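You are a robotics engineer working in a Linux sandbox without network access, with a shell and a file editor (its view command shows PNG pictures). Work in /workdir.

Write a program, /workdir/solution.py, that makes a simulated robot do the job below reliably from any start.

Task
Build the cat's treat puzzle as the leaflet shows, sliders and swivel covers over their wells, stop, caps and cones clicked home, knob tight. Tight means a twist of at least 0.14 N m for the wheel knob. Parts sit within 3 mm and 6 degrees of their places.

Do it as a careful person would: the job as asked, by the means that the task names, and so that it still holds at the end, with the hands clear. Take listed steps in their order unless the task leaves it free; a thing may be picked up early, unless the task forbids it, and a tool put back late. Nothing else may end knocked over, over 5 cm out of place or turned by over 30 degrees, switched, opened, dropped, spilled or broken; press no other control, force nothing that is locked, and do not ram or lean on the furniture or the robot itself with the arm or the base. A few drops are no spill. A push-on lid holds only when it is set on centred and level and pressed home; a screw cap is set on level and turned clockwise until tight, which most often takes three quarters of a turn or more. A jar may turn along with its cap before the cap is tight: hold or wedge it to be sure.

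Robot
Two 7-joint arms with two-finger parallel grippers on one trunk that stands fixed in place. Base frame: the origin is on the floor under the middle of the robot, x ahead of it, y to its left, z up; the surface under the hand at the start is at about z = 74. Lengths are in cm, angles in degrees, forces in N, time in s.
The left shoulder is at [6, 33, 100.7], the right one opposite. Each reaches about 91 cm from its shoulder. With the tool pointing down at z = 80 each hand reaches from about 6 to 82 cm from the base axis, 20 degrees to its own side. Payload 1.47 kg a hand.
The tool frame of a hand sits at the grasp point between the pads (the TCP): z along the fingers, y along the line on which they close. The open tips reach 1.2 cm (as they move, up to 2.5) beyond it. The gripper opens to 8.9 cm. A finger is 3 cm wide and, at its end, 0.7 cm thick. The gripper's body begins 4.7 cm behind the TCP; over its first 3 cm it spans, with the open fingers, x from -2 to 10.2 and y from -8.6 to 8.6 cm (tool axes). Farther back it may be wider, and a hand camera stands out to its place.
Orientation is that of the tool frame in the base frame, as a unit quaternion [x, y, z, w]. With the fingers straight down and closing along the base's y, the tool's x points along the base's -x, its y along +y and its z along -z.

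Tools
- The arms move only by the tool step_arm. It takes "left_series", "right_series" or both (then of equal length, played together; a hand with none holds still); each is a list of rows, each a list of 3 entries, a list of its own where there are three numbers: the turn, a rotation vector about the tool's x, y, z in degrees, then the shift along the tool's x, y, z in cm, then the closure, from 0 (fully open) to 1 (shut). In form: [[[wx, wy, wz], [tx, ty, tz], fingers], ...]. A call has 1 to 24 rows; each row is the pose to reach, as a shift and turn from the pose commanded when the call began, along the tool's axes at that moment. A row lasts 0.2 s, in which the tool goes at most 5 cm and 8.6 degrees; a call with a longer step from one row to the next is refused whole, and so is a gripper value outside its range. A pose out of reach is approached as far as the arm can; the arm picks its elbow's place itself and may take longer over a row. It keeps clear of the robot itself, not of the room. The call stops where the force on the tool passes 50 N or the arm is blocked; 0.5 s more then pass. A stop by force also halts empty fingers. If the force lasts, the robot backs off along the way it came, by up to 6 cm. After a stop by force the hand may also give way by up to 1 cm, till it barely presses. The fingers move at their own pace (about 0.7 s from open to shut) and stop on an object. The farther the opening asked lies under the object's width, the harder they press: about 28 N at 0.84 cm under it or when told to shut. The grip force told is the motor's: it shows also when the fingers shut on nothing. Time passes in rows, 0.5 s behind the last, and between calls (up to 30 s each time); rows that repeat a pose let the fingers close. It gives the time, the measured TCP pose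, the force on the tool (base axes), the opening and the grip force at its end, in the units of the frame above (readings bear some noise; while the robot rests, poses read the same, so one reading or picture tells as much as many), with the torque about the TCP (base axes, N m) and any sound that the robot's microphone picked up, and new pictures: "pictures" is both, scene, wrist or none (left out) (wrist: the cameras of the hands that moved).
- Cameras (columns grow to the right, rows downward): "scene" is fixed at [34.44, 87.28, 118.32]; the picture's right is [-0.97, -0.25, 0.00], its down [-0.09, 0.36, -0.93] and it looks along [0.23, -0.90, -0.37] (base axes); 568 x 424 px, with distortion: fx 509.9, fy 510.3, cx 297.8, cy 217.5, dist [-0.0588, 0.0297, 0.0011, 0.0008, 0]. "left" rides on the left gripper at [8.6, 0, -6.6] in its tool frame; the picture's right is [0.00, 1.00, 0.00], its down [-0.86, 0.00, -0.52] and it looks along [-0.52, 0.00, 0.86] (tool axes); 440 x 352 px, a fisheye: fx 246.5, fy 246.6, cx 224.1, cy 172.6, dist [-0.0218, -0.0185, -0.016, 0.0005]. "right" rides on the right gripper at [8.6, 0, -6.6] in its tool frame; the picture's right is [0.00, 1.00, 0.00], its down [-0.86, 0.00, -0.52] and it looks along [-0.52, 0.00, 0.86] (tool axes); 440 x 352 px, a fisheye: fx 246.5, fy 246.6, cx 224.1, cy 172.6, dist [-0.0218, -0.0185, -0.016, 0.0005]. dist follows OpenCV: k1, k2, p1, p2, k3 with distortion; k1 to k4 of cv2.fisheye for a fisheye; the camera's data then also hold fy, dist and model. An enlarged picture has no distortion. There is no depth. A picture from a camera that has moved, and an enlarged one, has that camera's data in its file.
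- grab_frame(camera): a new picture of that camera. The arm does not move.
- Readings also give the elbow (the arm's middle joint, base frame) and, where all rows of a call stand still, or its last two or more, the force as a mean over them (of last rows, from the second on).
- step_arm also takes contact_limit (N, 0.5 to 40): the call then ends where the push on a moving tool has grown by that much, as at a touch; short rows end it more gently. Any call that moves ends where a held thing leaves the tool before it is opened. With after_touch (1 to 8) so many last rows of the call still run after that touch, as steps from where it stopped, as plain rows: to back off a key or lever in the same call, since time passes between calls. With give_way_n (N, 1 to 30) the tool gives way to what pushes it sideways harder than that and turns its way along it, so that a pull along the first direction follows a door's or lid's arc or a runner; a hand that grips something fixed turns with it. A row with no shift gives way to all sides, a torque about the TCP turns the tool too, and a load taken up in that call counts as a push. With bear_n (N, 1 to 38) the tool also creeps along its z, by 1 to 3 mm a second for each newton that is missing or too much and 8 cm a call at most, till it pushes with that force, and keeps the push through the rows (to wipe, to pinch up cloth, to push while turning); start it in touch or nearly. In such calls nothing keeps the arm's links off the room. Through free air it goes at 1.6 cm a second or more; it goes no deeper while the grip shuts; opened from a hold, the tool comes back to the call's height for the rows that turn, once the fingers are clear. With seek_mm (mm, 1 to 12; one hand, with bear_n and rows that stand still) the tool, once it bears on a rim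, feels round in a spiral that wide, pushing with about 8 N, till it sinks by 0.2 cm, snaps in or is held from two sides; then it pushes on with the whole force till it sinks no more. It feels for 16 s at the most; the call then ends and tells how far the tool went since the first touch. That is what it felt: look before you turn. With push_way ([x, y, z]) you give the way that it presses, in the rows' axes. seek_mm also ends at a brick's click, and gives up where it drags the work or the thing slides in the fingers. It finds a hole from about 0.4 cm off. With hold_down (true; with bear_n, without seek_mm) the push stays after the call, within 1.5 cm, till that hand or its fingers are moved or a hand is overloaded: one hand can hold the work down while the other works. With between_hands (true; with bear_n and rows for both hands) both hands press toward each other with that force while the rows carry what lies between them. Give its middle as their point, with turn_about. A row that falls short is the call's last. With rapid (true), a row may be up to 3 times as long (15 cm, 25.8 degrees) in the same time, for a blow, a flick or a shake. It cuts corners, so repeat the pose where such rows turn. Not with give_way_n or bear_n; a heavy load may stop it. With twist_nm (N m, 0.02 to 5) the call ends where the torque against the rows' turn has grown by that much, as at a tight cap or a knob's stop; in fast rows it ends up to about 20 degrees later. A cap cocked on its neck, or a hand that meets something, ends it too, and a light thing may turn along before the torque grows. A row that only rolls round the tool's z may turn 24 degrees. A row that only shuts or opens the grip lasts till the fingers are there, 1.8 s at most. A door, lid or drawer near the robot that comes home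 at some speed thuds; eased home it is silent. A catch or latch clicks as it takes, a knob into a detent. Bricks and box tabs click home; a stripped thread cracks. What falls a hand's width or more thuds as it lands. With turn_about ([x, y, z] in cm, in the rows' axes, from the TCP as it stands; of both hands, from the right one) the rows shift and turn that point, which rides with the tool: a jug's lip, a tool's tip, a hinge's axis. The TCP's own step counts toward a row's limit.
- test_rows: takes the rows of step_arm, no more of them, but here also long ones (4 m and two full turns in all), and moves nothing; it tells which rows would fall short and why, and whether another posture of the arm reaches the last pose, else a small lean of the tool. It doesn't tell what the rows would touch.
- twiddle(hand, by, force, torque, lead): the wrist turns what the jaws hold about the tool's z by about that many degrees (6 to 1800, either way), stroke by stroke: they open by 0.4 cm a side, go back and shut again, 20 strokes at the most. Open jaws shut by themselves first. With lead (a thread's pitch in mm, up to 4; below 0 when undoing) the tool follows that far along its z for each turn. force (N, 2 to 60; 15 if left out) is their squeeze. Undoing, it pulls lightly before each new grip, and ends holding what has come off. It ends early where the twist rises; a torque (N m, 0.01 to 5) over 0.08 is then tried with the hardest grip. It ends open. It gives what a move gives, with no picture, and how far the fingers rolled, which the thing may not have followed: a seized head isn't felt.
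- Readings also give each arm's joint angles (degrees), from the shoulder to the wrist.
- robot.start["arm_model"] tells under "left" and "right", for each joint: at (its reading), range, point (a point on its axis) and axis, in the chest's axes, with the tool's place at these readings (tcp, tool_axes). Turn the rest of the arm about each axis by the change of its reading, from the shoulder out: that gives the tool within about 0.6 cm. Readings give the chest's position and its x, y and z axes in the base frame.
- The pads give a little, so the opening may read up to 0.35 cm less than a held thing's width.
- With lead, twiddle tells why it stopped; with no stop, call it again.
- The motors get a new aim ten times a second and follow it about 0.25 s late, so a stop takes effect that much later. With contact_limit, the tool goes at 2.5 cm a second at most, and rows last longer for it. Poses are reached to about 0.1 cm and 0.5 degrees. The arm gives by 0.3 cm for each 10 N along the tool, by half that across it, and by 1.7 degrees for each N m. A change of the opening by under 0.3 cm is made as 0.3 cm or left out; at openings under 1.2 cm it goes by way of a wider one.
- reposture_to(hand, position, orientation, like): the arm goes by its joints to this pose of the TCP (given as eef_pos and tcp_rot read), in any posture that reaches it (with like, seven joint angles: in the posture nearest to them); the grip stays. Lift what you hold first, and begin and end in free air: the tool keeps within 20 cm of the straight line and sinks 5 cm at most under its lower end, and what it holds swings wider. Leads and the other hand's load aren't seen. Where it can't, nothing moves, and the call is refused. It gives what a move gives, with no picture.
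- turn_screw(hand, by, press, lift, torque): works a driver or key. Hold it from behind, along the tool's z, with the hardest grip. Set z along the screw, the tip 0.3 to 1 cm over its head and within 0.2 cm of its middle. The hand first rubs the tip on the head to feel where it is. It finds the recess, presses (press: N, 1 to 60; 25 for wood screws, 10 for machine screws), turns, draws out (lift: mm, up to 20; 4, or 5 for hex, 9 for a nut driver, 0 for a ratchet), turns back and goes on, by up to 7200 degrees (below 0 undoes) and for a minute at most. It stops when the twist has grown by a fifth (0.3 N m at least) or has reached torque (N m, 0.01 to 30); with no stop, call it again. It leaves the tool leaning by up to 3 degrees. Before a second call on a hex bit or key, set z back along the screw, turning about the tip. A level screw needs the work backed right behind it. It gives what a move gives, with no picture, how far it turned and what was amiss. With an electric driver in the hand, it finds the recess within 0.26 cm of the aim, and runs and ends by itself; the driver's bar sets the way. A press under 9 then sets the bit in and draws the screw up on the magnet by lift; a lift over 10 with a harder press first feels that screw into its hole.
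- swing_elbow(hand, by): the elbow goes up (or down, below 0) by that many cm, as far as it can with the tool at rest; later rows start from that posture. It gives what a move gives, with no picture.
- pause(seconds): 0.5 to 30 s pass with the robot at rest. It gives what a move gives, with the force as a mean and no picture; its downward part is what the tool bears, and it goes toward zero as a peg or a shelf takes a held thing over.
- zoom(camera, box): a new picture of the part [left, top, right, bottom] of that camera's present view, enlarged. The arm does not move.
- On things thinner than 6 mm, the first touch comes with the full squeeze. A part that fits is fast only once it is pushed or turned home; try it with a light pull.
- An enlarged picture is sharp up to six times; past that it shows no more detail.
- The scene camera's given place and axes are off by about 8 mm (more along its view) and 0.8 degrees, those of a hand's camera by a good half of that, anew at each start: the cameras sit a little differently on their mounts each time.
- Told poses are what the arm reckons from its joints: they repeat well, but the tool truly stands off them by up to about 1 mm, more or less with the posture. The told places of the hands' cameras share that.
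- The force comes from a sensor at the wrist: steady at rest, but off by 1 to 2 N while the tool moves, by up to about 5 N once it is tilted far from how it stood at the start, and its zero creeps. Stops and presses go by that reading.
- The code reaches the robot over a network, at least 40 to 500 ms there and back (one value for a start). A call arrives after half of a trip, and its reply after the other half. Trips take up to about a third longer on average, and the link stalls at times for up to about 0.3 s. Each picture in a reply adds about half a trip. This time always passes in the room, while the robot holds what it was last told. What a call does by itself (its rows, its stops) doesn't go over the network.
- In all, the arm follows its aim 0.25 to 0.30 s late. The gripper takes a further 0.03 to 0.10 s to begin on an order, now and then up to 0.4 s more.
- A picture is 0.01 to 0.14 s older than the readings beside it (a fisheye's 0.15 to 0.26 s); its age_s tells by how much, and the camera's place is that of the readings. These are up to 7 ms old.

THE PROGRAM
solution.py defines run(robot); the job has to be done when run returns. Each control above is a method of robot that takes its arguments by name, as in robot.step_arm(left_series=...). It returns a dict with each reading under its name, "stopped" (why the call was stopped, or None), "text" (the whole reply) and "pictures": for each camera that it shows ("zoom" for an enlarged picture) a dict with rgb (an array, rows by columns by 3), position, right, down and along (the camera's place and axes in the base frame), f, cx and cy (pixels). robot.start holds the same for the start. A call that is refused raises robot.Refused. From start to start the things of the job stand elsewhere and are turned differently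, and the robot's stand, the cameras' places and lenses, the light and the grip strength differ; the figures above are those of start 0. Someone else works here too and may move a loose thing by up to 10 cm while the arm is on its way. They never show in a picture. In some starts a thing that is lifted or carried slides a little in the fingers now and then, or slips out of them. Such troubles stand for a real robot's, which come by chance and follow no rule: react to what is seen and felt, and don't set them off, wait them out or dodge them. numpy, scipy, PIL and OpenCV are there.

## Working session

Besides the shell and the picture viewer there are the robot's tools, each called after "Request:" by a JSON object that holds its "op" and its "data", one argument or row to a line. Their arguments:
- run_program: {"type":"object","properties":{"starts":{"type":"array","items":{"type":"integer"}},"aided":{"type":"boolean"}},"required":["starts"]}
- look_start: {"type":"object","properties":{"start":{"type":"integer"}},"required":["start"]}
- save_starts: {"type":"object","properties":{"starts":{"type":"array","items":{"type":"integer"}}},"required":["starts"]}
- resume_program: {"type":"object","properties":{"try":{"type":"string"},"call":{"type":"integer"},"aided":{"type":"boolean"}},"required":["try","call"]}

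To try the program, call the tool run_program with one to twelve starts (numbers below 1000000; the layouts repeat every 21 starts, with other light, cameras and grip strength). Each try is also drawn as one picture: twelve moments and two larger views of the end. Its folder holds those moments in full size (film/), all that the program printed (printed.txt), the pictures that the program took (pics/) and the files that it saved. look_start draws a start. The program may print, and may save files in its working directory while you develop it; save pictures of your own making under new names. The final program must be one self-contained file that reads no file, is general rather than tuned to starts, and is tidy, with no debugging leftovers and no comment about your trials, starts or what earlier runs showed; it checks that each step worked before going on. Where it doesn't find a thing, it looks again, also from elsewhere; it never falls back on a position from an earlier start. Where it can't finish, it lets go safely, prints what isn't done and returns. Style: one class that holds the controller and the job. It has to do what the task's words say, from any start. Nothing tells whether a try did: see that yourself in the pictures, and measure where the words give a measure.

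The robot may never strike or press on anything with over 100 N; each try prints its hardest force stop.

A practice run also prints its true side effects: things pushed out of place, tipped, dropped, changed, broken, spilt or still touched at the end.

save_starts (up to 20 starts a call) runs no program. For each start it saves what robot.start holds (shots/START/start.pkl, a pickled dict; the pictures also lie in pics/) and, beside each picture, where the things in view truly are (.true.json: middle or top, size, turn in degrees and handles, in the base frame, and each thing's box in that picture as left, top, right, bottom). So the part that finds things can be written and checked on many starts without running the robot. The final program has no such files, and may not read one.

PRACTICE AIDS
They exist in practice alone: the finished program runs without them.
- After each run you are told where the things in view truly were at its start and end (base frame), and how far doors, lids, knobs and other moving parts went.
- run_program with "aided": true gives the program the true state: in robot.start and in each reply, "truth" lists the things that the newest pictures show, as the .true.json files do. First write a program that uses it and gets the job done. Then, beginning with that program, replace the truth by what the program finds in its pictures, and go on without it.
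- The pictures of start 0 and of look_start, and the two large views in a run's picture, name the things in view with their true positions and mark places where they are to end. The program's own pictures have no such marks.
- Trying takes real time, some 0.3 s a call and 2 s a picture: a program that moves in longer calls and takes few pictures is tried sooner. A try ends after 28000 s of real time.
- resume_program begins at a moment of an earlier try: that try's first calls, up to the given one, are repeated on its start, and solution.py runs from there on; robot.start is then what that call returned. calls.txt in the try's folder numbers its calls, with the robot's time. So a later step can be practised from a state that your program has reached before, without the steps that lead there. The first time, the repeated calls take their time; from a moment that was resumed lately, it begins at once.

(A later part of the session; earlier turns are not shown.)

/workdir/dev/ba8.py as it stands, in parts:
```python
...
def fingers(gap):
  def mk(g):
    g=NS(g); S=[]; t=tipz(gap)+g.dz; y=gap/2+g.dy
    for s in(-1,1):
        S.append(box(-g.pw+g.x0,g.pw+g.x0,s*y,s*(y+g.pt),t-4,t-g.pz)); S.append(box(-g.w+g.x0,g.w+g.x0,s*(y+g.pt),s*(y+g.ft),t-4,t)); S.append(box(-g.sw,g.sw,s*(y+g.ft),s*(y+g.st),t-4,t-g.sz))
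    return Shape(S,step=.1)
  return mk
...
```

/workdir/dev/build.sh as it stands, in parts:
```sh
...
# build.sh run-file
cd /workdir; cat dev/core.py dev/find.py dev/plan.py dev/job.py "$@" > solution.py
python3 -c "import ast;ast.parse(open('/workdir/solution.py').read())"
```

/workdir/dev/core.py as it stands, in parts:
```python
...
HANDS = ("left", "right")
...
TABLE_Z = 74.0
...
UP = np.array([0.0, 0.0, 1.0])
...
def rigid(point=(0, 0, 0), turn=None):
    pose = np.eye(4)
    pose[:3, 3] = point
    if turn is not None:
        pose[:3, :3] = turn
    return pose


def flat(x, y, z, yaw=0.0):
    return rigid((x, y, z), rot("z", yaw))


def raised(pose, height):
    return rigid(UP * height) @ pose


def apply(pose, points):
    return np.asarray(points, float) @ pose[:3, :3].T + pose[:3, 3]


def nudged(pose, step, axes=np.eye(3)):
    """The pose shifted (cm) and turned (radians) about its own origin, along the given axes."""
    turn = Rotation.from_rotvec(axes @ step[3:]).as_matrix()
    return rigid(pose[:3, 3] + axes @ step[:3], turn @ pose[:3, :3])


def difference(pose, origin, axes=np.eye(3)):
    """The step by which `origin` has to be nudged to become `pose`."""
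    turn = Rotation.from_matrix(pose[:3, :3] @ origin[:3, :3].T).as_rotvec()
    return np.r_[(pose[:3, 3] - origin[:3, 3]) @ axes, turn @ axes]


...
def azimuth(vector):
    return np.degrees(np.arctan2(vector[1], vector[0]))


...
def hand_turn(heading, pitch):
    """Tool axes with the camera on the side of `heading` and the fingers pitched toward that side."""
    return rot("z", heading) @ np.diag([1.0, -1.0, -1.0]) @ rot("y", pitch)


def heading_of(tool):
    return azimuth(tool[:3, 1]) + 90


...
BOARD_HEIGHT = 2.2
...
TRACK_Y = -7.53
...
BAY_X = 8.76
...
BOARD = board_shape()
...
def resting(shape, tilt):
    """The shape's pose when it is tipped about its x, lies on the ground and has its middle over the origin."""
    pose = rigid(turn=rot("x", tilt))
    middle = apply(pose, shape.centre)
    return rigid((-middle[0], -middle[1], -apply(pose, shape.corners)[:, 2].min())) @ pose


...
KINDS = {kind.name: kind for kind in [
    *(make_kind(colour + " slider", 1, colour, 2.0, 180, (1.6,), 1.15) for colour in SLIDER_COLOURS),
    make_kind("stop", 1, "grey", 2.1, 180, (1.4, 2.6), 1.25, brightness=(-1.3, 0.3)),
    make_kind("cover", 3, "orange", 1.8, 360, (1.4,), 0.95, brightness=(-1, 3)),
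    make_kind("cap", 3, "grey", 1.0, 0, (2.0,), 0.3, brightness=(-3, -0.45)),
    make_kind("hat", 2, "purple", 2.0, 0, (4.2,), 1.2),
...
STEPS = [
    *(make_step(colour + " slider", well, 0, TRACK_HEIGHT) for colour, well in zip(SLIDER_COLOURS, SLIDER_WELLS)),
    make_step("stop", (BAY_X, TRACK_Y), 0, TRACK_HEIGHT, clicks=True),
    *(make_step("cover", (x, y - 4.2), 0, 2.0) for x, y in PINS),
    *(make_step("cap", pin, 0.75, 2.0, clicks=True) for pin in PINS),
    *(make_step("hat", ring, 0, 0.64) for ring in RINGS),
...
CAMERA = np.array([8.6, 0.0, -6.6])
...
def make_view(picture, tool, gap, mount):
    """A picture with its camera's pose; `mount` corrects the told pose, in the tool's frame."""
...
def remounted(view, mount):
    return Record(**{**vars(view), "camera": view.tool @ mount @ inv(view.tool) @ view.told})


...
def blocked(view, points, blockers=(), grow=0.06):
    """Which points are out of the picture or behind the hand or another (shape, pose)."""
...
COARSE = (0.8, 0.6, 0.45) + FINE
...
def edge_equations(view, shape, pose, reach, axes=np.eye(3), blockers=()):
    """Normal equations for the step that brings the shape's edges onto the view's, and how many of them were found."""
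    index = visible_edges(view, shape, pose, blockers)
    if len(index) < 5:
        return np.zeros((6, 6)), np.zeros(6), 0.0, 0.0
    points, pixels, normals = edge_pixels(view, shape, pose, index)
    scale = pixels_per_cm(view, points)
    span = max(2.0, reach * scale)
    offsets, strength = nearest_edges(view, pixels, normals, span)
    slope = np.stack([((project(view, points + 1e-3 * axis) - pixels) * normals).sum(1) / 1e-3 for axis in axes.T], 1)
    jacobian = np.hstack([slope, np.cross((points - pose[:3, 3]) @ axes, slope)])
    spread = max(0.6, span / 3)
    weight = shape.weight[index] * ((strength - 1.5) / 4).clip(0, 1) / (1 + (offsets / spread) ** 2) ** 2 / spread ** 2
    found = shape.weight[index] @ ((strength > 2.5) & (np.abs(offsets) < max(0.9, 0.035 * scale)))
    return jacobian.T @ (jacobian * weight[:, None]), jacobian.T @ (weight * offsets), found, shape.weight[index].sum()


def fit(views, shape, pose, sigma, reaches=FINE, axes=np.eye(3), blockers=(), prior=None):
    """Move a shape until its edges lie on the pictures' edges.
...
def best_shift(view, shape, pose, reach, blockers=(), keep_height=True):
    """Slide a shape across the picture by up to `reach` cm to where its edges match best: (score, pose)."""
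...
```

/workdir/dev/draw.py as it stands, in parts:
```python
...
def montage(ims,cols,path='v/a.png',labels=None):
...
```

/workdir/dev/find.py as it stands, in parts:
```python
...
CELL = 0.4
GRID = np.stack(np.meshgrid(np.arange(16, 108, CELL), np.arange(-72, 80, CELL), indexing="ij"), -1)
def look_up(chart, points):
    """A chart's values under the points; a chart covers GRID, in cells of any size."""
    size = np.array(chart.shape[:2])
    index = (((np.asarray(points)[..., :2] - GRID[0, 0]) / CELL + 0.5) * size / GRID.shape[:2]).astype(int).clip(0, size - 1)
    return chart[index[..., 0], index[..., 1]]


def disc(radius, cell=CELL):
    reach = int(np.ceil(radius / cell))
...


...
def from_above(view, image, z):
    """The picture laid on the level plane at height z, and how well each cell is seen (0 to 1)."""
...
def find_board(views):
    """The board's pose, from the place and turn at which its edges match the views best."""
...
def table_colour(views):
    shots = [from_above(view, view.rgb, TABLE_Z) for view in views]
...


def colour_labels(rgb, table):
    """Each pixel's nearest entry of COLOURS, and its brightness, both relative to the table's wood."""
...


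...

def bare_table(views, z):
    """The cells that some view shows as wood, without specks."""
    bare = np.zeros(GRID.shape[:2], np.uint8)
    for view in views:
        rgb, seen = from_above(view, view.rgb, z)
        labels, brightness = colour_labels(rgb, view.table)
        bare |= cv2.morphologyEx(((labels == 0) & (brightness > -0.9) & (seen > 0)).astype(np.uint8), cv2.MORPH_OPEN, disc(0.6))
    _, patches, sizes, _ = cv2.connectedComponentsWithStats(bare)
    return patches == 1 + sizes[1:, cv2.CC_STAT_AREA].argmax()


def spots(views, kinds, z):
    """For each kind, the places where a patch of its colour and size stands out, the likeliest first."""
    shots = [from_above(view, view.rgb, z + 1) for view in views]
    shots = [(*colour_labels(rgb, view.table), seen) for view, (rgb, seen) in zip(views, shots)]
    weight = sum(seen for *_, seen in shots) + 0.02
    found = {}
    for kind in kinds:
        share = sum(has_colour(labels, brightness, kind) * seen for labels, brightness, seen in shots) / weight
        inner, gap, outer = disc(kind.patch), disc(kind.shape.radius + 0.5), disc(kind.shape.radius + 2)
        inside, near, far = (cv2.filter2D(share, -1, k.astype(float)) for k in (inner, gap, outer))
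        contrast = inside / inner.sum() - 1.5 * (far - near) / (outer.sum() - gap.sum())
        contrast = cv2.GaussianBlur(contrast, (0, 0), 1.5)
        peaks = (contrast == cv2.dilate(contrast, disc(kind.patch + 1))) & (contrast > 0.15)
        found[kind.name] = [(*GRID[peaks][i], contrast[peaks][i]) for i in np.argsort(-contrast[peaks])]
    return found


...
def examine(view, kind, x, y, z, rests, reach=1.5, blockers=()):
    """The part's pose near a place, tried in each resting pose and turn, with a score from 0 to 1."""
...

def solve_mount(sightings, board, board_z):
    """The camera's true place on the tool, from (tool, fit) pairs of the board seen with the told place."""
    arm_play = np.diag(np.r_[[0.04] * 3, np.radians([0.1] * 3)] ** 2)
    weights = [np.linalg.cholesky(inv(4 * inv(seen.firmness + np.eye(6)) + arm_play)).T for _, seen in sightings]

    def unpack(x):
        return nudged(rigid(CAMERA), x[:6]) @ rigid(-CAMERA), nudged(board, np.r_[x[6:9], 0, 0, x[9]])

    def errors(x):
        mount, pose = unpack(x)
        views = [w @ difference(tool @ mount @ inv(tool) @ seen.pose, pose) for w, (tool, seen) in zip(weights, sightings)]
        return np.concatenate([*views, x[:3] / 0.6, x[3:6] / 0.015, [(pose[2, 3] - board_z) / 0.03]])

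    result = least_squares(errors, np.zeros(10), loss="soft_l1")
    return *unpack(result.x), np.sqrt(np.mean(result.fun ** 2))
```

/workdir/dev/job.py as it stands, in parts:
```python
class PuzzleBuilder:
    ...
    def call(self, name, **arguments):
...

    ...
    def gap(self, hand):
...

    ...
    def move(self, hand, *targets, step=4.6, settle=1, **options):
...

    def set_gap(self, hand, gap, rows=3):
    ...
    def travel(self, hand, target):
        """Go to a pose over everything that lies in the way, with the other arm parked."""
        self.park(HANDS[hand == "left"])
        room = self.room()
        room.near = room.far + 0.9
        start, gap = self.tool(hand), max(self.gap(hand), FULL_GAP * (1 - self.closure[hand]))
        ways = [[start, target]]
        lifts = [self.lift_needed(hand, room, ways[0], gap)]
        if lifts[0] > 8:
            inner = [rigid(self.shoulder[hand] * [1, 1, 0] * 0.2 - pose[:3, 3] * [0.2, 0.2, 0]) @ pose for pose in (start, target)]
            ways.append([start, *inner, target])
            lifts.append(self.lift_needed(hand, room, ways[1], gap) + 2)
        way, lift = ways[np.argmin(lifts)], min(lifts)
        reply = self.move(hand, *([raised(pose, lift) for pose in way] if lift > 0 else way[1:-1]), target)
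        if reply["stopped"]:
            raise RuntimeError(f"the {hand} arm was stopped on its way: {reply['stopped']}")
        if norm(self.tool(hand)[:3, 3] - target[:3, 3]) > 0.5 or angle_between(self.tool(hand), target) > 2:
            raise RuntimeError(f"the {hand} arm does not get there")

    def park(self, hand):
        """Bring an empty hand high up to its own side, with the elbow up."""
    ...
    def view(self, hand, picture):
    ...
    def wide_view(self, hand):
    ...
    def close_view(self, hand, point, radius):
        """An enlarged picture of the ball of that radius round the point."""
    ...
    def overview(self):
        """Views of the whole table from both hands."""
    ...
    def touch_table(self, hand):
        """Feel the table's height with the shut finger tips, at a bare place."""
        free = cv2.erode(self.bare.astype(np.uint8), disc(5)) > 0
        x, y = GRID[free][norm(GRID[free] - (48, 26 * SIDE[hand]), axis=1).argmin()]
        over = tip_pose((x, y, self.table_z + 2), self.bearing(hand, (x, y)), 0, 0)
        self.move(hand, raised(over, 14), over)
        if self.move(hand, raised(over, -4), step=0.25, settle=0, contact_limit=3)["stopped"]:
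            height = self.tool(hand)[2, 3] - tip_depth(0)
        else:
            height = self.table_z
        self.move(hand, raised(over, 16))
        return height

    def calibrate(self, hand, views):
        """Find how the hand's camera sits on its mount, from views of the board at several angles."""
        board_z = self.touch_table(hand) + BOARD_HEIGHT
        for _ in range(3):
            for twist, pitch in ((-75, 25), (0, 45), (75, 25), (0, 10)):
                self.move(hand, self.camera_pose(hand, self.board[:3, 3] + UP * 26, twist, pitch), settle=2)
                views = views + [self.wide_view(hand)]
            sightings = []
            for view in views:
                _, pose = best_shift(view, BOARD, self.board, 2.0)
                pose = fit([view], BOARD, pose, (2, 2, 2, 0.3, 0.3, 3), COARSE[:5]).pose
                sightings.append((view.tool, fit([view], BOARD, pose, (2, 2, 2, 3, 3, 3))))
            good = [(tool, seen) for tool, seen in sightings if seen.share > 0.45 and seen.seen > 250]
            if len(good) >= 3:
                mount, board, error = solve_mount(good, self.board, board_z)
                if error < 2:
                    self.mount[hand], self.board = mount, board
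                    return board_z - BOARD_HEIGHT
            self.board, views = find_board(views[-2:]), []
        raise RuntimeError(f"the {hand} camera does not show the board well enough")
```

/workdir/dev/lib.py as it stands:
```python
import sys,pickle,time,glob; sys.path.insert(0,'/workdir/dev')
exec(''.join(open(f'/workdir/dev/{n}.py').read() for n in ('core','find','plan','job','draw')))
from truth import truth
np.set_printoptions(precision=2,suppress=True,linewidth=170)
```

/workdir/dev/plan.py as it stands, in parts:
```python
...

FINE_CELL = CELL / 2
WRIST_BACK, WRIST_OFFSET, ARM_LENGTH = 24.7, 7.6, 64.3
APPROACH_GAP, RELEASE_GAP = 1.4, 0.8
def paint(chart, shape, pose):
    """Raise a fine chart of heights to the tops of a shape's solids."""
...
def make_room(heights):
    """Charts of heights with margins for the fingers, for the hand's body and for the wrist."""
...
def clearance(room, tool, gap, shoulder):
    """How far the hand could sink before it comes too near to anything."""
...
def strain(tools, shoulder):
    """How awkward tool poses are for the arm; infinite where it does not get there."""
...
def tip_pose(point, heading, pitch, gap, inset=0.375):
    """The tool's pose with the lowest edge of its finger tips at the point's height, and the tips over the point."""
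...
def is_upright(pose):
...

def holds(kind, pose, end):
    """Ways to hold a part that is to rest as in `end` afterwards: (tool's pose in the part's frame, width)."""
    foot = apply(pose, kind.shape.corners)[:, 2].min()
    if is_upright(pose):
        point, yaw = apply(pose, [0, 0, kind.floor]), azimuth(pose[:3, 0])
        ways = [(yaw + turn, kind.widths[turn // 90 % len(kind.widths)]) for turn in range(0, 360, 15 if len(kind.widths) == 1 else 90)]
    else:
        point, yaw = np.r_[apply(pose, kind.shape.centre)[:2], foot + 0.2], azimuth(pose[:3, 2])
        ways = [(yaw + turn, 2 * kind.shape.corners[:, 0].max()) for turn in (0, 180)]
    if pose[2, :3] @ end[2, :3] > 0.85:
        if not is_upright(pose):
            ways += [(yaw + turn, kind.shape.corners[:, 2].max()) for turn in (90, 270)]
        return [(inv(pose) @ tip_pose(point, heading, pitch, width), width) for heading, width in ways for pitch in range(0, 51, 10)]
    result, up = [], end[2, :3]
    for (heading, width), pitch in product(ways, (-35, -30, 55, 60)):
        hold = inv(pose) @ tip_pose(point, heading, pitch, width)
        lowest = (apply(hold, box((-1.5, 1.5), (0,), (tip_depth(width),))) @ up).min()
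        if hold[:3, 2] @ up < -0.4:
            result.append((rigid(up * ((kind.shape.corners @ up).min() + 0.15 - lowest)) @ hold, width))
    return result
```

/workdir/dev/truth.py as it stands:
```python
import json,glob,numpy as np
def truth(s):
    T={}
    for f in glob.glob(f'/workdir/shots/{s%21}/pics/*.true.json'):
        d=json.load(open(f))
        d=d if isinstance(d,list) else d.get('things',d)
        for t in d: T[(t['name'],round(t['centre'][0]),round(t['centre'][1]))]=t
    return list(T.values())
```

View /workdir/v/a.png

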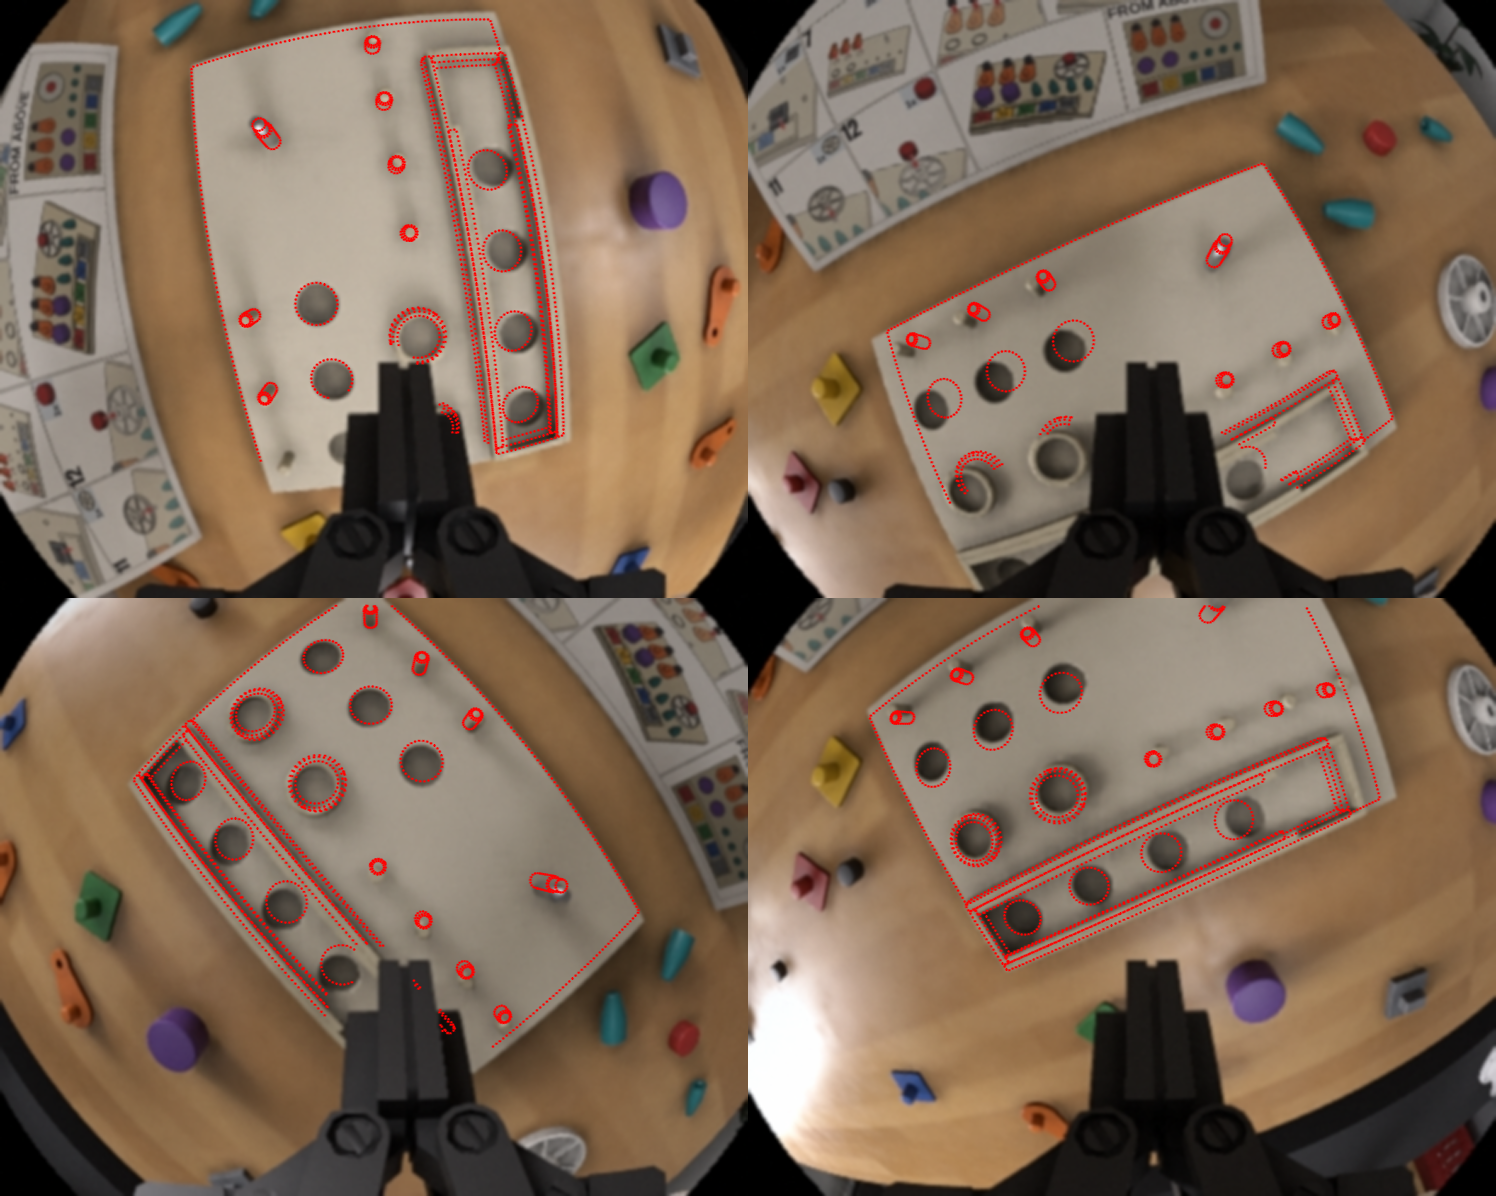

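```bash
cd /workdir && python3 - <<'E'
s=open('dev/find.py').read()
a=s.index('def solve_mount')
s=s[:a]+'''def sight_board(view, board, depths):
    """The board as one view shows it, when the camera may be off along its view by any of `depths`."""
    guesses = sorted((best_shift(view, BOARD, raised(board, depth), 2.0) for depth in depths), key=lambda guess: -guess[0])
    poses = [fit([view], BOARD, pose, (2, 2, 2, 0.2, 0.2, 3), (0.45, 0.3, 0.2)).pose for _, pose in guesses[:2]]
    return max((fit([view], BOARD, pose, (2, 2, 2, 3, 3, 3)) for pose in poses), key=lambda result: result.share)


def solve_mount(views, board, board_z):
    """The camera's true place on the tool, from views of the board: (mount, board's pose, number of views that agree)."""
    arm_play = np.diag(np.r_[[0.04] * 3, np.radians([0.1] * 3)] ** 2)
    mount, agreeing = np.eye(4), 0
    for depths in (np.arange(-2.4, 2.5, 0.6), (-0.4, 0, 0.4), (0,)):
        seen = [(view.tool, sight_board(remounted(view, mount), board, depths)) for view in views]
        seen = [(tool, result.pose, np.linalg.cholesky(inv(4 * inv(result.firmness + np.eye(6)) + arm_play)).T)
                for tool, result in seen if result.share > 0.4 and result.seen > 300]
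        if not seen:
            break

        def unpack(x):
            return nudged(rigid(CAMERA), x[:6]) @ rigid(-CAMERA), nudged(board, np.r_[x[6:9], 0, 0, x[9]])

        def errors(x):
            change, pose = unpack(x)
            misses = [weight @ difference(tool @ change @ inv(tool) @ shown, pose) for tool, shown, weight in seen]
            return np.concatenate([*misses, x[:3] / 0.8, x[3:6] / 0.015, [(pose[2, 3] - board_z) / 0.02]])

        result = least_squares(errors, least_squares(errors, np.zeros(10), loss="soft_l1").x, loss="cauchy", f_scale=2)
        change, board = unpack(result.x)
        mount, agreeing = change @ mount, (norm(result.fun[:6 * len(seen)].reshape(-1, 6), axis=1) < 5).sum()
    return mount, board, agreeing
'''
open('dev/find.py','w').write(s)
j=open('dev/job.py').read()
a=j.index("            sightings = []"); b=j.index("            self.board, views = find_board")
j=j[:a]+'''            mount, board, agreeing = solve_mount(views, self.board, board_z)
            if agreeing >= max(3, len(views) - 3):
                self.mount[hand], self.board = mount, board
                return board_z - BOARD_HEIGHT
'''+j[b:]
open('dev/job.py','w').write(j)
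E
cat > dev/t3.py <<'E'
exec(open('dev/lib.py').read())
for s in (27,28,36):
  D=pickle.load(open(f'runs/007_start{s}/survey.pkl','rb'))
  V=[make_view(p,t,g,np.eye(4)) for h,p,t,g in D['pics'][:16]]
  b0=find_board(V[:8])
  for h,views in (('right',V[4:12]),('left',V[:4]+V[12:16])):
    t=time.time(); M,b,n=solve_mount(views,b0,76.2)
    m=difference(M@rigid(CAMERA),rigid(CAMERA))
    print(s,h,n,m[:3],np.degrees(m[3:]),b[:3,3],azimuth(b[:3,0]).round(2),'%.1fs'%(time.time()-t))
    R=[fit([remounted(v,M)],BOARD,b,(.3,.3,.3,.1,.1,1)) for v in views]
    print('   ',' '.join('%.2f[%.2f %.2f %.2f]'%(r.share,*difference(r.pose,b)[:3]) for r in R))
    v=remounted(views[-1],M); r=fit([v],v.hand,v.tool,(.3,.3,.01,.1,.1,.1),axes=v.tool[:3,:3]); print('    fingers',r.share.round(2),difference(r.pose,v.tool,v.tool[:3,:3])[:3])
E
python3 dev/t3.py
```

```text
27 right 7 [ 0.33 -0.14 -0.2 ] [ 0.07  0.05 -0.28] [65.83  4.68 76.2 ] -89.96 4.5s
    0.62[0.08 -0.06 0.08] 0.74[0.03 0.01 0.01] 0.76[-0.04 0.09 -0.02] 0.67[0.08 -0.02 -0.03] 0.67[0.00 -0.02 -0.01] 0.73[-0.00 -0.04 -0.04] 0.67[-0.00 0.01 0.01] 0.72[-0.02 -0.01 -0.01]
    fingers 0.38 [-0.21  0.03 -0.  ]
27 left 8 [-0.79 -0.5   1.32] [-0.11  0.1  -0.39] [65.98  4.65 76.2 ] -89.97 5.0s
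    0.55[0.06 -0.02 -0.12] 0.65[-0.04 -0.01 -0.04] 0.67[0.02 -0.00 0.01] 0.71[0.04 0.04 0.10] 0.69[-0.01 0.00 -0.05] 0.81[0.01 -0.08 0.01] 0.66[0.00 -0.01 0.01] 0.71[-0.06 0.00 0.01]
    fingers 0.45 [-0.26 -0.06 -0.  ]
28 right 7 [ 0.86  0.21 -0.42] [-0.11  0.18 -0.09] [72.52 -5.78 76.2 ] -90.67 4.5s
    0.55[0.15 0.08 -0.16] 0.68[0.01 -0.02 0.01] 0.68[0.02 -0.02 0.06] 0.63[0.06 0.01 -0.07] 0.67[-0.01 0.02 0.00] 0.68[-0.01 -0.03 0.02] 0.67[-0.01 -0.01 -0.04] 0.66[-0.03 0.01 -0.02]
    fingers 0.41 [-0.13  0.04  0.  ]
28 left 7 [-0.05  0.5   0.06] [ 0.11  0.48 -0.3 ] [72.59 -5.76 76.2 ] -90.62 4.5s
    0.46[-0.03 -0.04 0.04] 0.57[0.03 0.05 -0.00] 0.54[0.03 0.09 0.08] 0.61[0.00 0.06 0.06] 0.66[-0.02 -0.01 -0.05] 0.71[0.01 -0.02 -0.01] 0.67[0.00 -0.07 0.03] 0.62[0.00 -0.01 0.00]
    fingers 0.27 [-0.16 -0.1  -0.  ]
36 right 5 [-0.06 -0.25 -0.27] [0.46 0.2  0.65] [65.65 14.28 76.2 ] -83.69 3.9s
    0.77[0.28 -0.07 -0.10] 0.72[0.03 0.03 -0.11] 0.78[-0.05 0.11 -0.05] 0.91[0.13 -0.02 -0.03] 0.75[0.01 -0.04 -0.01] 0.76[-0.08 0.12 0.04] 0.73[0.04 -0.02 -0.05] 0.68[0.04 0.01 0.01]
    fingers 0.27 [-0.05 -0.05  0.  ]
36 left 8 [-0.23 -0.07  0.31] [-0.1   0.06 -0.19] [65.54 14.3  76.2 ] -83.59 5.0s
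    0.56[-0.01 0.03 0.02] 0.60[-0.06 0.07 0.04] 0.58[0.06 0.02 0.12] 0.61[0.05 -0.02 0.12] 0.58[0.00 0.01 0.03] 0.71[0.00 -0.01 0.04] 0.61[0.01 -0.02 -0.11] 0.61[-0.06 -0.01 -0.05]
    fingers 0.22 [-0.24  0.01 -0.  ]
```

```bash
cd /workdir && python3 - <<'E'
s=open('dev/find.py').read()
a=s.index('def bare_table'); b=s.index('def spots')
s=s[:a]+'''def table_charts(views, z):
    """The cells that some view shows as bare wood, and those that some view shows as white."""
    bare, pale = np.zeros((2, *GRID.shape[:2]), np.uint8)
    for view in views:
        rgb, seen = from_above(view, view.rgb, z)
        labels, brightness = colour_labels(rgb, view.table)
        bare |= cv2.morphologyEx(np.uint8((labels == 0) & (brightness > -0.9) & (seen > 0)), cv2.MORPH_OPEN, disc(0.6))
        pale |= (labels == 1) & (brightness > -0.5) & (seen > 0)
    _, patches, sizes, _ = cv2.connectedComponentsWithStats(bare)
    return np.uint8(patches == 1 + sizes[1:, cv2.CC_STAT_AREA].argmax()), pale


def stranger_heights(bare, pale, known):
    """Safe heights for what is neither table nor kit: small things, white leaflets that lean back, and tall things."""
    inside = np.maximum.accumulate(bare, 0) & np.maximum.accumulate(bare, 1)
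    strange = cv2.morphologyEx(inside & (1 - bare) & (1 - known), cv2.MORPH_OPEN, disc(0.8))
    _, patches, sizes, _ = cv2.connectedComponentsWithStats(strange)
    large = np.uint8(strange & (sizes[patches, cv2.CC_STAT_AREA] * CELL ** 2 > 40))
    large = cv2.morphologyEx(large, cv2.MORPH_CLOSE, disc(2))
    white = cv2.blur(np.float32(pale & large), (15, 15)) > 0.5 * cv2.blur(np.float32(large), (15, 15))
    depth = np.zeros(bare.shape)
    for row in range(1, len(depth)):
        depth[row] = (depth[row - 1] + CELL) * large[row]
    heights = np.maximum(np.where(white, np.minimum(2.7 * depth, 30), 25.0 * large), 4.5 * (strange & (1 - large)))
    return np.float32(heights).repeat(2, 0).repeat(2, 1)


'''+s[b:]
open('dev/find.py','w').write(s)

c=open('dev/core.py').read()
c=c.replace('''    weight = shape.weight[index] * ((strength - 1.5) / 4).clip(0, 1) / (1 + (offsets / spread) ** 2) ** 2 / spread ** 2
''','''    weight = shape.weight[index] * ((strength - 1.5) / 4).clip(0, 1) / (1 + (offsets / spread) ** 2) ** 2 / (2 * spread) ** 2
''')
open('dev/core.py','w').write(c)
s=open('dev/find.py').read()
s=s.replace("inv(4 * inv(result.firmness + np.eye(6)) + arm_play)","inv(inv(result.firmness + np.eye(6)) + arm_play)")
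open('dev/find.py','w').write(s)

j=open('dev/job.py').read()
j=j.replace("cv2.erode(self.bare.astype(np.uint8), disc(5))","cv2.erode(self.bare, disc(5))")
j=j.replace("        room.near = room.far + 0.9\n","        room.near = np.maximum(room.far + 0.9, self.table_z + 3.2)\n")
j+='''
    def survey(self):
        """Look over the whole table: the board, the loose parts and what else stands there."""
        views = self.overview()
        every = views["left"] + views["right"]
        self.board = raised(find_board(every), self.table_z - TABLE_Z)
        if self.bare is None:
            self.bare, _ = table_charts(every, self.table_z)
            heights = []
            for hand in HANDS[::-1]:
                self.park(HANDS[hand == "left"])
                heights.append(self.calibrate(hand, views[hand]))
            self.table_z = np.mean(heights)
            every = [remounted(view, self.mount[hand]) for hand in HANDS for view in views[hand]]
        self.take_stock(every)

    def take_stock(self, views):
        self.board = fit(views, BOARD, self.board, (1, 1, 0.02, 0.01, 0.01, 2), COARSE, blockers=self.blockers()).pose
        bare, pale = table_charts(views, self.table_z)
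        under_board = np.uint8(paint(np.zeros(FINE_SIZE), BOARD, self.board)[::2, ::2] > 0)
        self.bare = cv2.morphologyEx(bare | cv2.dilate(under_board, disc(1.5)), cv2.MORPH_CLOSE, disc(6))
        self.loose = self.find_parts(views, KINDS.values(), self.bare & (1 - under_board))
        known = paint(np.zeros(FINE_SIZE), BOARD, self.board)
        for part in self.loose:
            paint(known, part.kind.shape, part.pose)
        self.strangers = self.table_z + stranger_heights(bare, pale, cv2.dilate(np.uint8(known[::2, ::2] > 0), disc(2)))

    def find_parts(self, views, kinds, where):
        """The parts of these kinds that the views show on the table, as many as are not yet fitted."""
        found = []
        for name, places in spots(views, kinds, self.table_z).items():
            kind = KINDS[name]
            for x, y, _ in [place for place in places if look_up(where, place)][:kind.count + 3]:
                point = np.array([[x, y, self.table_z + 1]])
                near = sorted((v for v in views if not blocked(v, point, grow=1)[0]), key=lambda v: norm(v.camera[:3, 3] - point))
                results = [examine(view, kind, x, y, self.table_z, kind.rests) for view in near[:2]]
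                found += [Record(kind=kind, pose=result.pose, score=result.score) for result in results if result.score > 0.45]
        parts = []
        for part in sorted(found, key=lambda part: -part.score):
            same = sum(other.kind is part.kind for other in parts + self.fitted)
            if same < part.kind.count and all(norm(middle_of(part) - middle_of(other)) > 2 for other in parts):
                parts.append(part)
        return parts

    def blockers(self, hand=None):
        """The parts that may hide the board's edges."""
        parts = [(part.kind.shape, self.board @ part.pose) for part in self.fitted]
        return parts + ([(self.held.kind.shape, self.tool(hand) @ self.held.pose)] if self.held and hand else [])

    def see_board(self, hand, wide, close):
        """Place the board anew from a wide and a close view; it may have been pushed."""
        def from_guess(guess):
            self.board = flat(*guess[:2, 3], self.table_z + BOARD_HEIGHT, azimuth(guess[:3, 0]))
            return fit([wide, close], BOARD, self.board, (0.5, 0.5, 0.08, 0.1, 0.1, 2), blockers=self.blockers(hand))

        before = self.board
        best = from_guess(before)
        if best.share < 0.55:
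            guesses = [best_shift(wide, BOARD, before, 2.5, self.blockers(hand))[1], find_board([wide])]
            guesses = [fit([wide], BOARD, guess, (1, 1, 0.02, 0.01, 0.01, 3), COARSE).pose for guess in guesses]
            best = max([best, *map(from_guess, guesses)], key=lambda result: result.share)
        self.board = best.pose if best.share > 0.4 else before
        if best.share <= 0.4:
            raise RuntimeError("the board is not to be seen")

    def see_held(self, view):
        """Measure how the held part really sits in the fingers."""
        shape, expected = self.held.kind.shape, view.tool @ self.held.pose
        starts = expected, best_shift(view, shape, expected, 0.8, keep_height=False)[1]
        results = [fit([view], shape, start, (0.3, 0.1, 0.1, 1, 2, 3), axes=view.tool[:3, :3], prior=expected) for start in starts]
        best = max(results, key=lambda result: result.share)
        if best.share < 0.35:
            raise RuntimeError(f"the {self.held.kind.name} does not sit in the fingers as it should")
        self.held.pose = inv(view.tool) @ best.pose

    # ------------------------------------------------------------ planning

    def room(self, without=None):
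        heights = paint(self.strangers.copy(), BOARD, self.board)
        for shape, pose in self.blockers() + [(part.kind.shape, part.pose) for part in self.loose if part is not without]:
            paint(heights, shape, pose)
        return make_room(heights)

    def transfer(self, kind, pose, ends, room):
        """The easiest way for one hand to take a part from its pose to one of the ends (each a list of poses), or None."""
        ways, ends = holds(kind, pose, ends[0][0]), np.array(ends)
        if not ways:
            return None
        tools = np.array([hold for hold, _ in ways])
        blind = {"slider": np.abs(tools[:, 0, 1]), "stop": np.abs(tools[:, 0, 1]), "cover": (1 - tools[:, 1, 0]) / 2}
        costs = np.array([(strain(pose @ tools, shoulder) + 0.8 * blind.get(kind.form, 0))[:, None]
                          + 1.3 * strain(ends @ tools[:, None, None], shoulder).max(2) for shoulder in self.shoulder.values()])
        can_take = {}
        for index in np.argsort(costs, axis=None)[:np.isfinite(costs).sum()]:
            side, way, end = np.unravel_index(index, costs.shape)
            (hold, width), shoulder = ways[way], self.shoulder[HANDS[side]]
            if (side, way) not in can_take:
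                can_take[side, way] = clearance(room, pose @ hold, width + APPROACH_GAP, shoulder) > 0
            if can_take[side, way] and all(clearance(room, p @ hold, width + RELEASE_GAP, shoulder) > 0 for p in ends[end]):
                return Record(cost=costs[side, way, end], hand=HANDS[side], hold=hold, width=width, end=ends[end][0], final=False)
        return None

    def free_spots(self, room, *poses):
        """Bare places on the table, the handiest first for a part that comes from and goes to these poses."""
        free = (cv2.dilate(room.far, disc(3.5)) < self.table_z + 0.5) & (cv2.erode(self.bare, disc(5)) > 0)
        places = GRID[::10, ::10][free[::10, ::10]]
        cost = 0
        for pose in poses:
            efforts = []
            for shoulder in self.shoulder.values():
                out = norm(places - shoulder[:2], axis=1)
                efforts.append((out - 54).clip(0) / 2 + (42 - out).clip(0) / 2 + max(0, norm(pose[:2, 3] - shoulder[:2]) - 72))
            cost = cost + np.min(efforts, axis=0) + norm(places - pose[:2, 3], axis=1) / 10
        return [flat(x, y, self.table_z) for x, y in places[np.argsort(cost)]]

    def goals(self, step):
        """The poses in which a part may go in, each with those that it then passes."""
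        turns = np.arange(0, 360, step.kind.period or 15)
        ways = [flat(BAY_X, TRACK_Y, 0), step.pose] if step.kind.form == "slider" else [step.pose]
        return [[self.board @ pose @ flat(0, 0, 0, turn) for pose in ways] for turn in turns]

    def route(self, part, step):
        """The next move for a part: to the board if a hand can, else to a place and pose from where it goes on."""
        kind, room, goals = part.kind, self.room(without=part), self.goals(step)
        plan = is_upright(part.pose) and self.transfer(kind, part.pose, goals, room)
        if plan:
            plan.final = True
            return plan
        spots_ = self.free_spots(room, part.pose, goals[0][0])

        def turned(spot, tilt):
            return [[spot @ flat(0, 0, 0, turn) @ resting(kind.shape, tilt)] for turn in range(0, 360, 15)]

        plans = []
        for spot in spots_[:24]:
            first = self.transfer(kind, part.pose, turned(spot, 0), room)
            second = first and self.transfer(kind, first.end, goals, room)
            plans += [(first.cost + second.cost, first)] if second else []
            if len(plans) == 4:
                break
        for spot in [] if is_upright(part.pose) or plans and min(cost for cost, _ in plans) < 26 else spots_[:3]:
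            for ends in turned(spot, 90)[::2]:
                first = self.transfer(kind, part.pose, [ends], room)
                second = first and self.transfer(kind, first.end, turned(spot, 0), room)
                plans += [(first.cost + second.cost + 8, first)] if second else []
        if not plans:
            raise RuntimeError(f"no hand can take the {kind.name} where it lies")
        return min(plans, key=lambda entry: entry[0])[1]

    # ------------------------------------------------------------ handling a part

    def stand_back(self, hand, tool):
        """Go to where the camera has a free view of what lies between the fingers at that pose."""
        heading = heading_of(tool)
        pitch = max(0.0, np.degrees(np.arcsin(tool[2, 0])))
        self.travel(hand, rigid(tool[:3, 3], hand_turn(heading, min(pitch, 50))) @ rigid((0, 0, -6.5)))

    def inspect(self, hand, part):
        """Measure a loose part's pose from near; if it is gone, look round for it."""
        kind, (x, y, _) = part.kind, middle_of(part)
        view = self.close_view(hand, middle_of(part), kind.shape.radius + 1.2)
        result = examine(view, kind, x, y, self.table_z, kind.rests)
        if result.score > 0.55:
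            part.pose, part.score = result.pose, result.score
            return
        self.loose = [other for other in self.loose if other is not part]
        around = self.bare & (norm(GRID - (x, y), axis=2) < 16)
        for found in self.find_parts([self.wide_view(hand)], [kind], around):
            if all(norm(middle_of(found) - middle_of(other)) > 2 for other in self.loose):
                self.loose.append(found)
                break
        raise RuntimeError(f"the {kind.name} is not where it was")

    def pick(self, part, step):
        """Take a loose part in the hold that its next move needs, and give the plan for that move."""
        plan = self.route(part, step)
        for _ in range(3):
            hand, tool = plan.hand, part.pose @ plan.hold
            self.set_gap(hand, plan.width + 2 * APPROACH_GAP, rows=0)
            self.stand_back(hand, tool)
            self.inspect(hand, part)
            plan = self.route(part, step)
            if plan.hand == hand and norm((part.pose @ plan.hold - tool)[:3, 3]) < 2.5:
                break
        hand, tool = plan.hand, part.pose @ plan.hold
        self.set_gap(hand, plan.width + APPROACH_GAP, rows=0)
        self.travel(hand, raised(tool, 4))
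        if self.move(hand, tool, contact_limit=6)["stopped"]:
            raise RuntimeError(f"the fingers met something over the {part.kind.name}")
        self.set_gap(hand, 0, rows=4)
        if not -0.45 < self.gap(hand) - plan.width < 0.25:
            raise RuntimeError(f"the fingers did not close on the {part.kind.name}")
        self.loose = [other for other in self.loose if other is not part]
        self.held = Record(kind=part.kind, hand=hand, width=plan.width, pose=inv(plan.hold))
        self.move(hand, raised(tool, 1.5), step=0.8, settle=0)
        return plan

    def check_hold(self):
        if abs(self.gap(self.held.hand) - self.held.width) > 0.6:
            raise RuntimeError(f"the {self.held.kind.name} has slipped from the fingers")

    def held_pose(self):
        return self.tool(self.held.hand) @ self.held.pose

    def release(self):
        """Open the fingers, rise clear, and give the tool's pose from before."""
        hand, tool = self.held.hand, self.tool(self.held.hand)
        self.set_gap(hand, self.held.width + RELEASE_GAP)
        self.held = None
        self.move(hand, raised(tool, 4), step=1.5, settle=0)
        return tool

    def set_down(self, end):
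        """Put the held part on the table, to be taken anew."""
        hand, kind = self.held.hand, self.held.kind
        self.travel(hand, raised(end, 3.5) @ inv(self.held.pose))
        self.check_hold()
        self.see_held(self.close_view(hand, apply(self.held_pose(), kind.shape.centre), kind.shape.radius + 0.8))
        target = end @ inv(self.held.pose)
        self.move(hand, raised(target, 0.7), settle=0)
        self.move(hand, raised(target, -0.2), step=0.15, settle=0, contact_limit=3)
        self.release()
        self.loose.append(Record(kind=kind, pose=end, score=1.0))

    def align(self, place, height):
        """Bring the held part to that height over a pose on the board, by sight of both."""
        hand, shape = self.held.hand, self.held.kind.shape
        for attempt in range(5):
            target = self.board @ raised(place, height) @ inv(self.held.pose)
            miss = np.abs(apply(self.held_pose(), shape.corners) - apply(target @ self.held.pose, shape.corners)).max()
            if attempt and miss < 0.04:
                return
            if miss > 1.5 and height > 0.5:
                self.travel(hand, target)
            else:
                self.move(hand, target)
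            self.check_hold()
            close = self.close_view(hand, apply(self.held_pose(), shape.centre) - UP * height / 2, shape.radius + 1.5)
            self.see_held(close)
            self.see_board(hand, self.wide_view(hand), close)

    def lower(self, place, force):
        """Lower the held part until it is pushed back with that force, and give the height that is left."""
        hand = self.held.hand
        self.move(hand, self.board @ raised(place, -0.25) @ inv(self.held.pose), step=0.2, settle=0, contact_limit=force)
        self.check_hold()
        return (inv(self.board) @ self.held_pose())[2, 3] - place[2, 3]

    def insert(self, step, place):
        self.align(place, step.entry - place[2, 3] + 0.6)
        left = self.lower(place, 6)
        return left

    def slide(self, step, place):
        """Push the held slider along the track to its well."""
        hand = self.held.hand
        well = rigid(step.pose[:3, 3], place[:3, :3])
        self.move(hand, self.board @ raised(well, 0.04) @ inv(self.held.pose), step=0.5, contact_limit=6)
        self.align(well, 0.04)

    def press(self, hand, step, tool):
        """Press a part home from above with the shut finger tips."""
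        top = apply(self.board @ step.pose, [0, 0, step.kind.shape.corners[:, 2].max()])
        over = tip_pose(top + UP, heading_of(tool), np.degrees(np.arcsin(tool[2, 0])), 0, inset=0.1)
        self.move(hand, raised(self.tool(hand), max(0, over[2, 3] + 0.5 - self.tool(hand)[2, 3])), settle=0)
        self.set_gap(hand, 0)
        self.move(hand, over)
        self.move(hand, raised(over, -1.5), step=0.15, settle=0, contact_limit=4)
        self.move(hand, raised(self.tool(hand), -1.8), step=0.08, settle=0, contact_limit=40)
        self.move(hand, raised(over, 1))

    def screw(self, step):
        hand = self.held.hand
        self.call("twiddle", hand=hand, by=720, force=15, torque=0.2, lead=1.5)

    def check(self, hand, step, tool):
        """Look at a part on the board and give its pose there."""
        self.set_gap(hand, 7, rows=0)
        self.stand_back(hand, tool)
        shape = step.kind.shape
        close = self.close_view(hand, apply(self.board @ step.pose, shape.centre), shape.radius + 1.5)
        others = self.blockers()
        self.fitted.append(Record(kind=step.kind, pose=step.pose))
        self.see_board(hand, self.wide_view(hand), close)
        result = fit([close], shape, self.board @ step.pose, (0.1, 0.1, 0.3, 0.5, 0.5, 5), blockers=others)
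        return inv(self.board) @ result.pose, result.share

    def do(self, step):
        for _ in range(4):
            if not any(part.kind is step.kind for part in self.loose):
                self.survey()
            parts = [part for part in self.loose if part.kind is step.kind]
            if not parts:
                raise RuntimeError(f"no {step.kind.name} is to be seen")
            plan = self.pick(max(parts, key=lambda part: part.score + is_upright(part.pose)), step)
            if plan.final:
                break
            self.set_down(plan.end)
        hand, place = plan.hand, inv(self.board) @ plan.end
        self.insert(step, place)
        if step.kind.form == "slider":
            self.slide(step, place)
        if step.kind.form == "knob":
            self.screw(step)
        tool = self.release()
        if step.clicks:
            self.press(hand, step, tool)
        return self.check(hand, step, tool)

    def build(self):
        for hand in HANDS:
            self.park(hand)
        self.survey()
        for step in STEPS:
            for _ in range(3):
                try:
                    self.do(step)
                    break
                except RuntimeError as trouble:
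                    print(trouble)
                    if self.held:
                        return
                    for hand in HANDS:
                        if self.tool(hand)[2, 3] < 85:
                            self.set_gap(hand, 6)
                            self.move(hand, raised(self.tool(hand), 5))
        for hand in HANDS:
            self.park(hand)
'''
open('dev/job.py','w').write(j)
p=open('dev/plan.py').read()
p=p.replace("FINE_CELL = CELL / 2\n","FINE_CELL, FINE_SIZE = CELL / 2, 2 * np.array(GRID.shape[:2])\n")
p=p.replace('''def holds(''','''def middle_of(part):
    return apply(part.pose, part.kind.shape.centre)


def holds(''')
open('dev/plan.py','w').write(p)
E
cat > dev/t4.py <<'E'
exec(open('dev/lib.py').read())
from types import SimpleNamespace
def offline(path,s):
    D=pickle.load(open(path,'rb'))
    st=pickle.load(open(f'shots/{s%21}/start.pkl','rb'))
    b=PuzzleBuilder(SimpleNamespace(start=st))
    V=[make_view(p,t,g,np.eye(4)) for h,p,t,g in D['pics'][:16]]
    b.board=find_board(V[:8])
    for h,views in (('right',V[4:12]),('left',V[:4]+V[12:16])):
        b.mount[h],b.board,n=solve_mount(views,b.board,76.2)
    W=[]
    for h,vs in (('left',V[:4]),('right',V[4:8])):
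        b.wood[h]=table_colour(vs)
        for v in vs: v.table=b.wood[h]; W.append(remounted(v,b.mount[h]))
    return b,W
if __name__=='__main__':
  ims=[]
  for s in (27,28,36):
    b,W=offline(f'runs/007_start{s}/survey.pkl',s)
    t=time.time(); b.take_stock(W); print(s,'%.1fs'%(time.time()-t),len(b.loose))
    print('  '.join('%s(%.0f,%.0f,%.0f)%.2f'%(p.kind.name[:3],*middle_of(p)[:2],azimuth(p.pose[:3,0 if is_upright(p.pose) else 2]),p.score) for p in b.loose))
    r=b.room(); im=cv2.applyColorMap(np.uint8(np.sqrt((r.heights-74).clip(0,30)/30)*255),cv2.COLORMAP_TURBO)[::-1,::-1]
    ims.append(im)
    t=time.time(); out=[]
    for step in STEPS:
        ps=[p for p in b.loose if p.kind is step.kind]
        if not ps: out.append('NONE '+step.kind.name); continue
        p=ps[0]
        try:
            for k in range(4):
                pl=b.route(p,step); tl=p.pose@pl.hold
                out.append('%s:%s%s p%.0f c%.1f'%(step.kind.name[:3],pl.hand[0],'' if pl.final else '>(%.0f,%.0f)'%tuple(pl.end[:2,3]),np.degrees(np.arcsin(tl[2,0])),pl.cost))
                if pl.final: break
                p.pose=pl.end
        except RuntimeError as e: out.append('FAIL '+str(e))
        b.loose=[q for q in b.loose if q is not p]; b.fitted.append(Record(kind=step.kind,pose=step.pose))
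    print(' | '.join(out),'%.1fs'%(time.time()-t))
  montage(ims,2)
E
python3 dev/t4.py
```

```text
27 4.7s 19
hat(50,-24,2)0.93  hat(45,4,4)0.90  sto(36,-10,76)0.90  whe(59,-25,0)0.89  cov(92,31,-119)0.88  kno(76,-24,-0)0.87  con(71,-15,63)0.85  gre(46,16,114)0.85  cov(38,14,-25)0.83  red(69,34,124)0.83  yel(75,26,24)0.82  con(74,-34,-124)0.81  con(78,-16,-154)0.80  blu(46,40,75)0.79  con(49,-41,11)0.78  cov(37,28,104)0.73  cap(68,29,-1)0.59  cap(73,51,1)0.57  cap(64,47,-0)0.57
red:l p-0 c0.7 | yel:l p-0 c1.7 | gre:l p-0 c0.6 | blu:l p0 c0.9 | sto:r p0 c0.6 | cov:l p40 c8.7 | cov:l p0 c0.7 | cov:l p0 c4.0 | cap:l p10 c1.5 | cap:l p10 c1.6 | cap:l p10 c2.3 | hat:l p10 c1.8 | hat:l p-0 c0.0 | con:r>(48,-6) p0 c0.4 | con:l>(48,-8) p-30 c9.6 | con:l p0 c0.0 | con:r>(56,-16) p-30 c9.6 | con:r p0 c0.1 | con:r>(56,-16) p55 c10.0 | con:r p0 c0.1 | con:r>(52,-32) p-30 c12.1 | con:r p0 c0.2 | whe:r p10 c1.7 | kno:r p10 c1.7 1.3s
28 3.7s 19
hat(56,-20,-2)0.93  whe(85,-36,-0)0.92  hat(60,-28,-1)0.89  sto(75,-30,58)0.89  kno(61,-40,-1)0.85  cov(73,34,-45)0.84  con(52,-3,61)0.82  red(52,5,49)0.82  cov(68,17,-100)0.81  con(73,-49,44)0.81  cov(51,36,-156)0.80  yel(55,13,20)0.78  gre(88,26,82)0.78  con(51,-14,10)0.78  con(45,-33,163)0.77  blu(58,22,158)0.75  cap(78,23,1)0.60  cap(46,19,-0)0.55  cap(79,18,-1)0.52
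red:r p10 c2.5 | yel:r p-0 c1.0 | gre:l p40 c8.0 | blu:l p20 c4.0 | sto:r p-0 c1.8 | cov:l p20 c3.4 | cov:l p20 c4.3 | cov:l p30 c7.7 | cap:l p30 c4.9 | cap:r p40 c6.5 | cap:l p40 c6.9 | hat:l p10 c2.0 | hat:r p10 c2.4 | con:l>(48,-8) p-30 c9.9 | con:r p10 c1.5 | con:r>(61,-30) p-0 c1.0 | con:r>(60,-28) p-30 c9.7 | con:r p0 c0.8 | con:l>(51,-14) p0 c0.1 | con:l>(56,-16) p-30 c9.8 | con:r p0 c0.5 | con:l>(48,-32) p-35 c9.6 | con:r p0 c0.3 | whe:r p30 c4.6 | kno:r p20 c3.1 1.3s
36 3.2s 19
hat(44,-28,2)0.93  sto(47,-9,12)0.92  hat(46,19,1)0.92  kno(60,-8,0)0.90  red(58,43,90)0.88  whe(68,-19,0)0.88  con(59,-16,93)0.84  con(61,-32,-179)0.84  cov(42,27,159)0.83  con(79,-15,83)0.80  yel(49,29,103)0.78  gre(67,40,34)0.77  cov(68,56,120)0.75  blu(35,42,7)0.75  cov(81,47,-153)0.74  con(34,-7,-108)0.74  cap(47,36,1)0.64  cap(75,37,-0)0.54  cap(50,47,0)0.51
red:l p-0 c0.9 | yel:l p0 c0.7 | gre:l p0 c0.6 | blu:l p-0 c1.8 | sto:r p0 c0.5 | cov:l p0 c1.0 | cov:l p-0 c2.4 | cov:l p20 c5.8 | cap:l p0 c0.3 | cap:l p10 c1.7 | cap:l p0 c1.5 | hat:l p10 c1.7 | hat:l p0 c0.0 | con:l>(44,-4) p-30 c9.6 | con:l p0 c0.0 | con:r>(56,-16) p60 c9.7 | con:l p0 c1.6 | con:r>(56,-18) p20 c3.4 | con:l>(52,-12) p-35 c9.6 | con:l p0 c0.0 | con:l>(44,-4) p-30 c10.7 | con:l p0 c0.2 | whe:r p20 c3.8 | kno:l p10 c1.5 1.1s
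```

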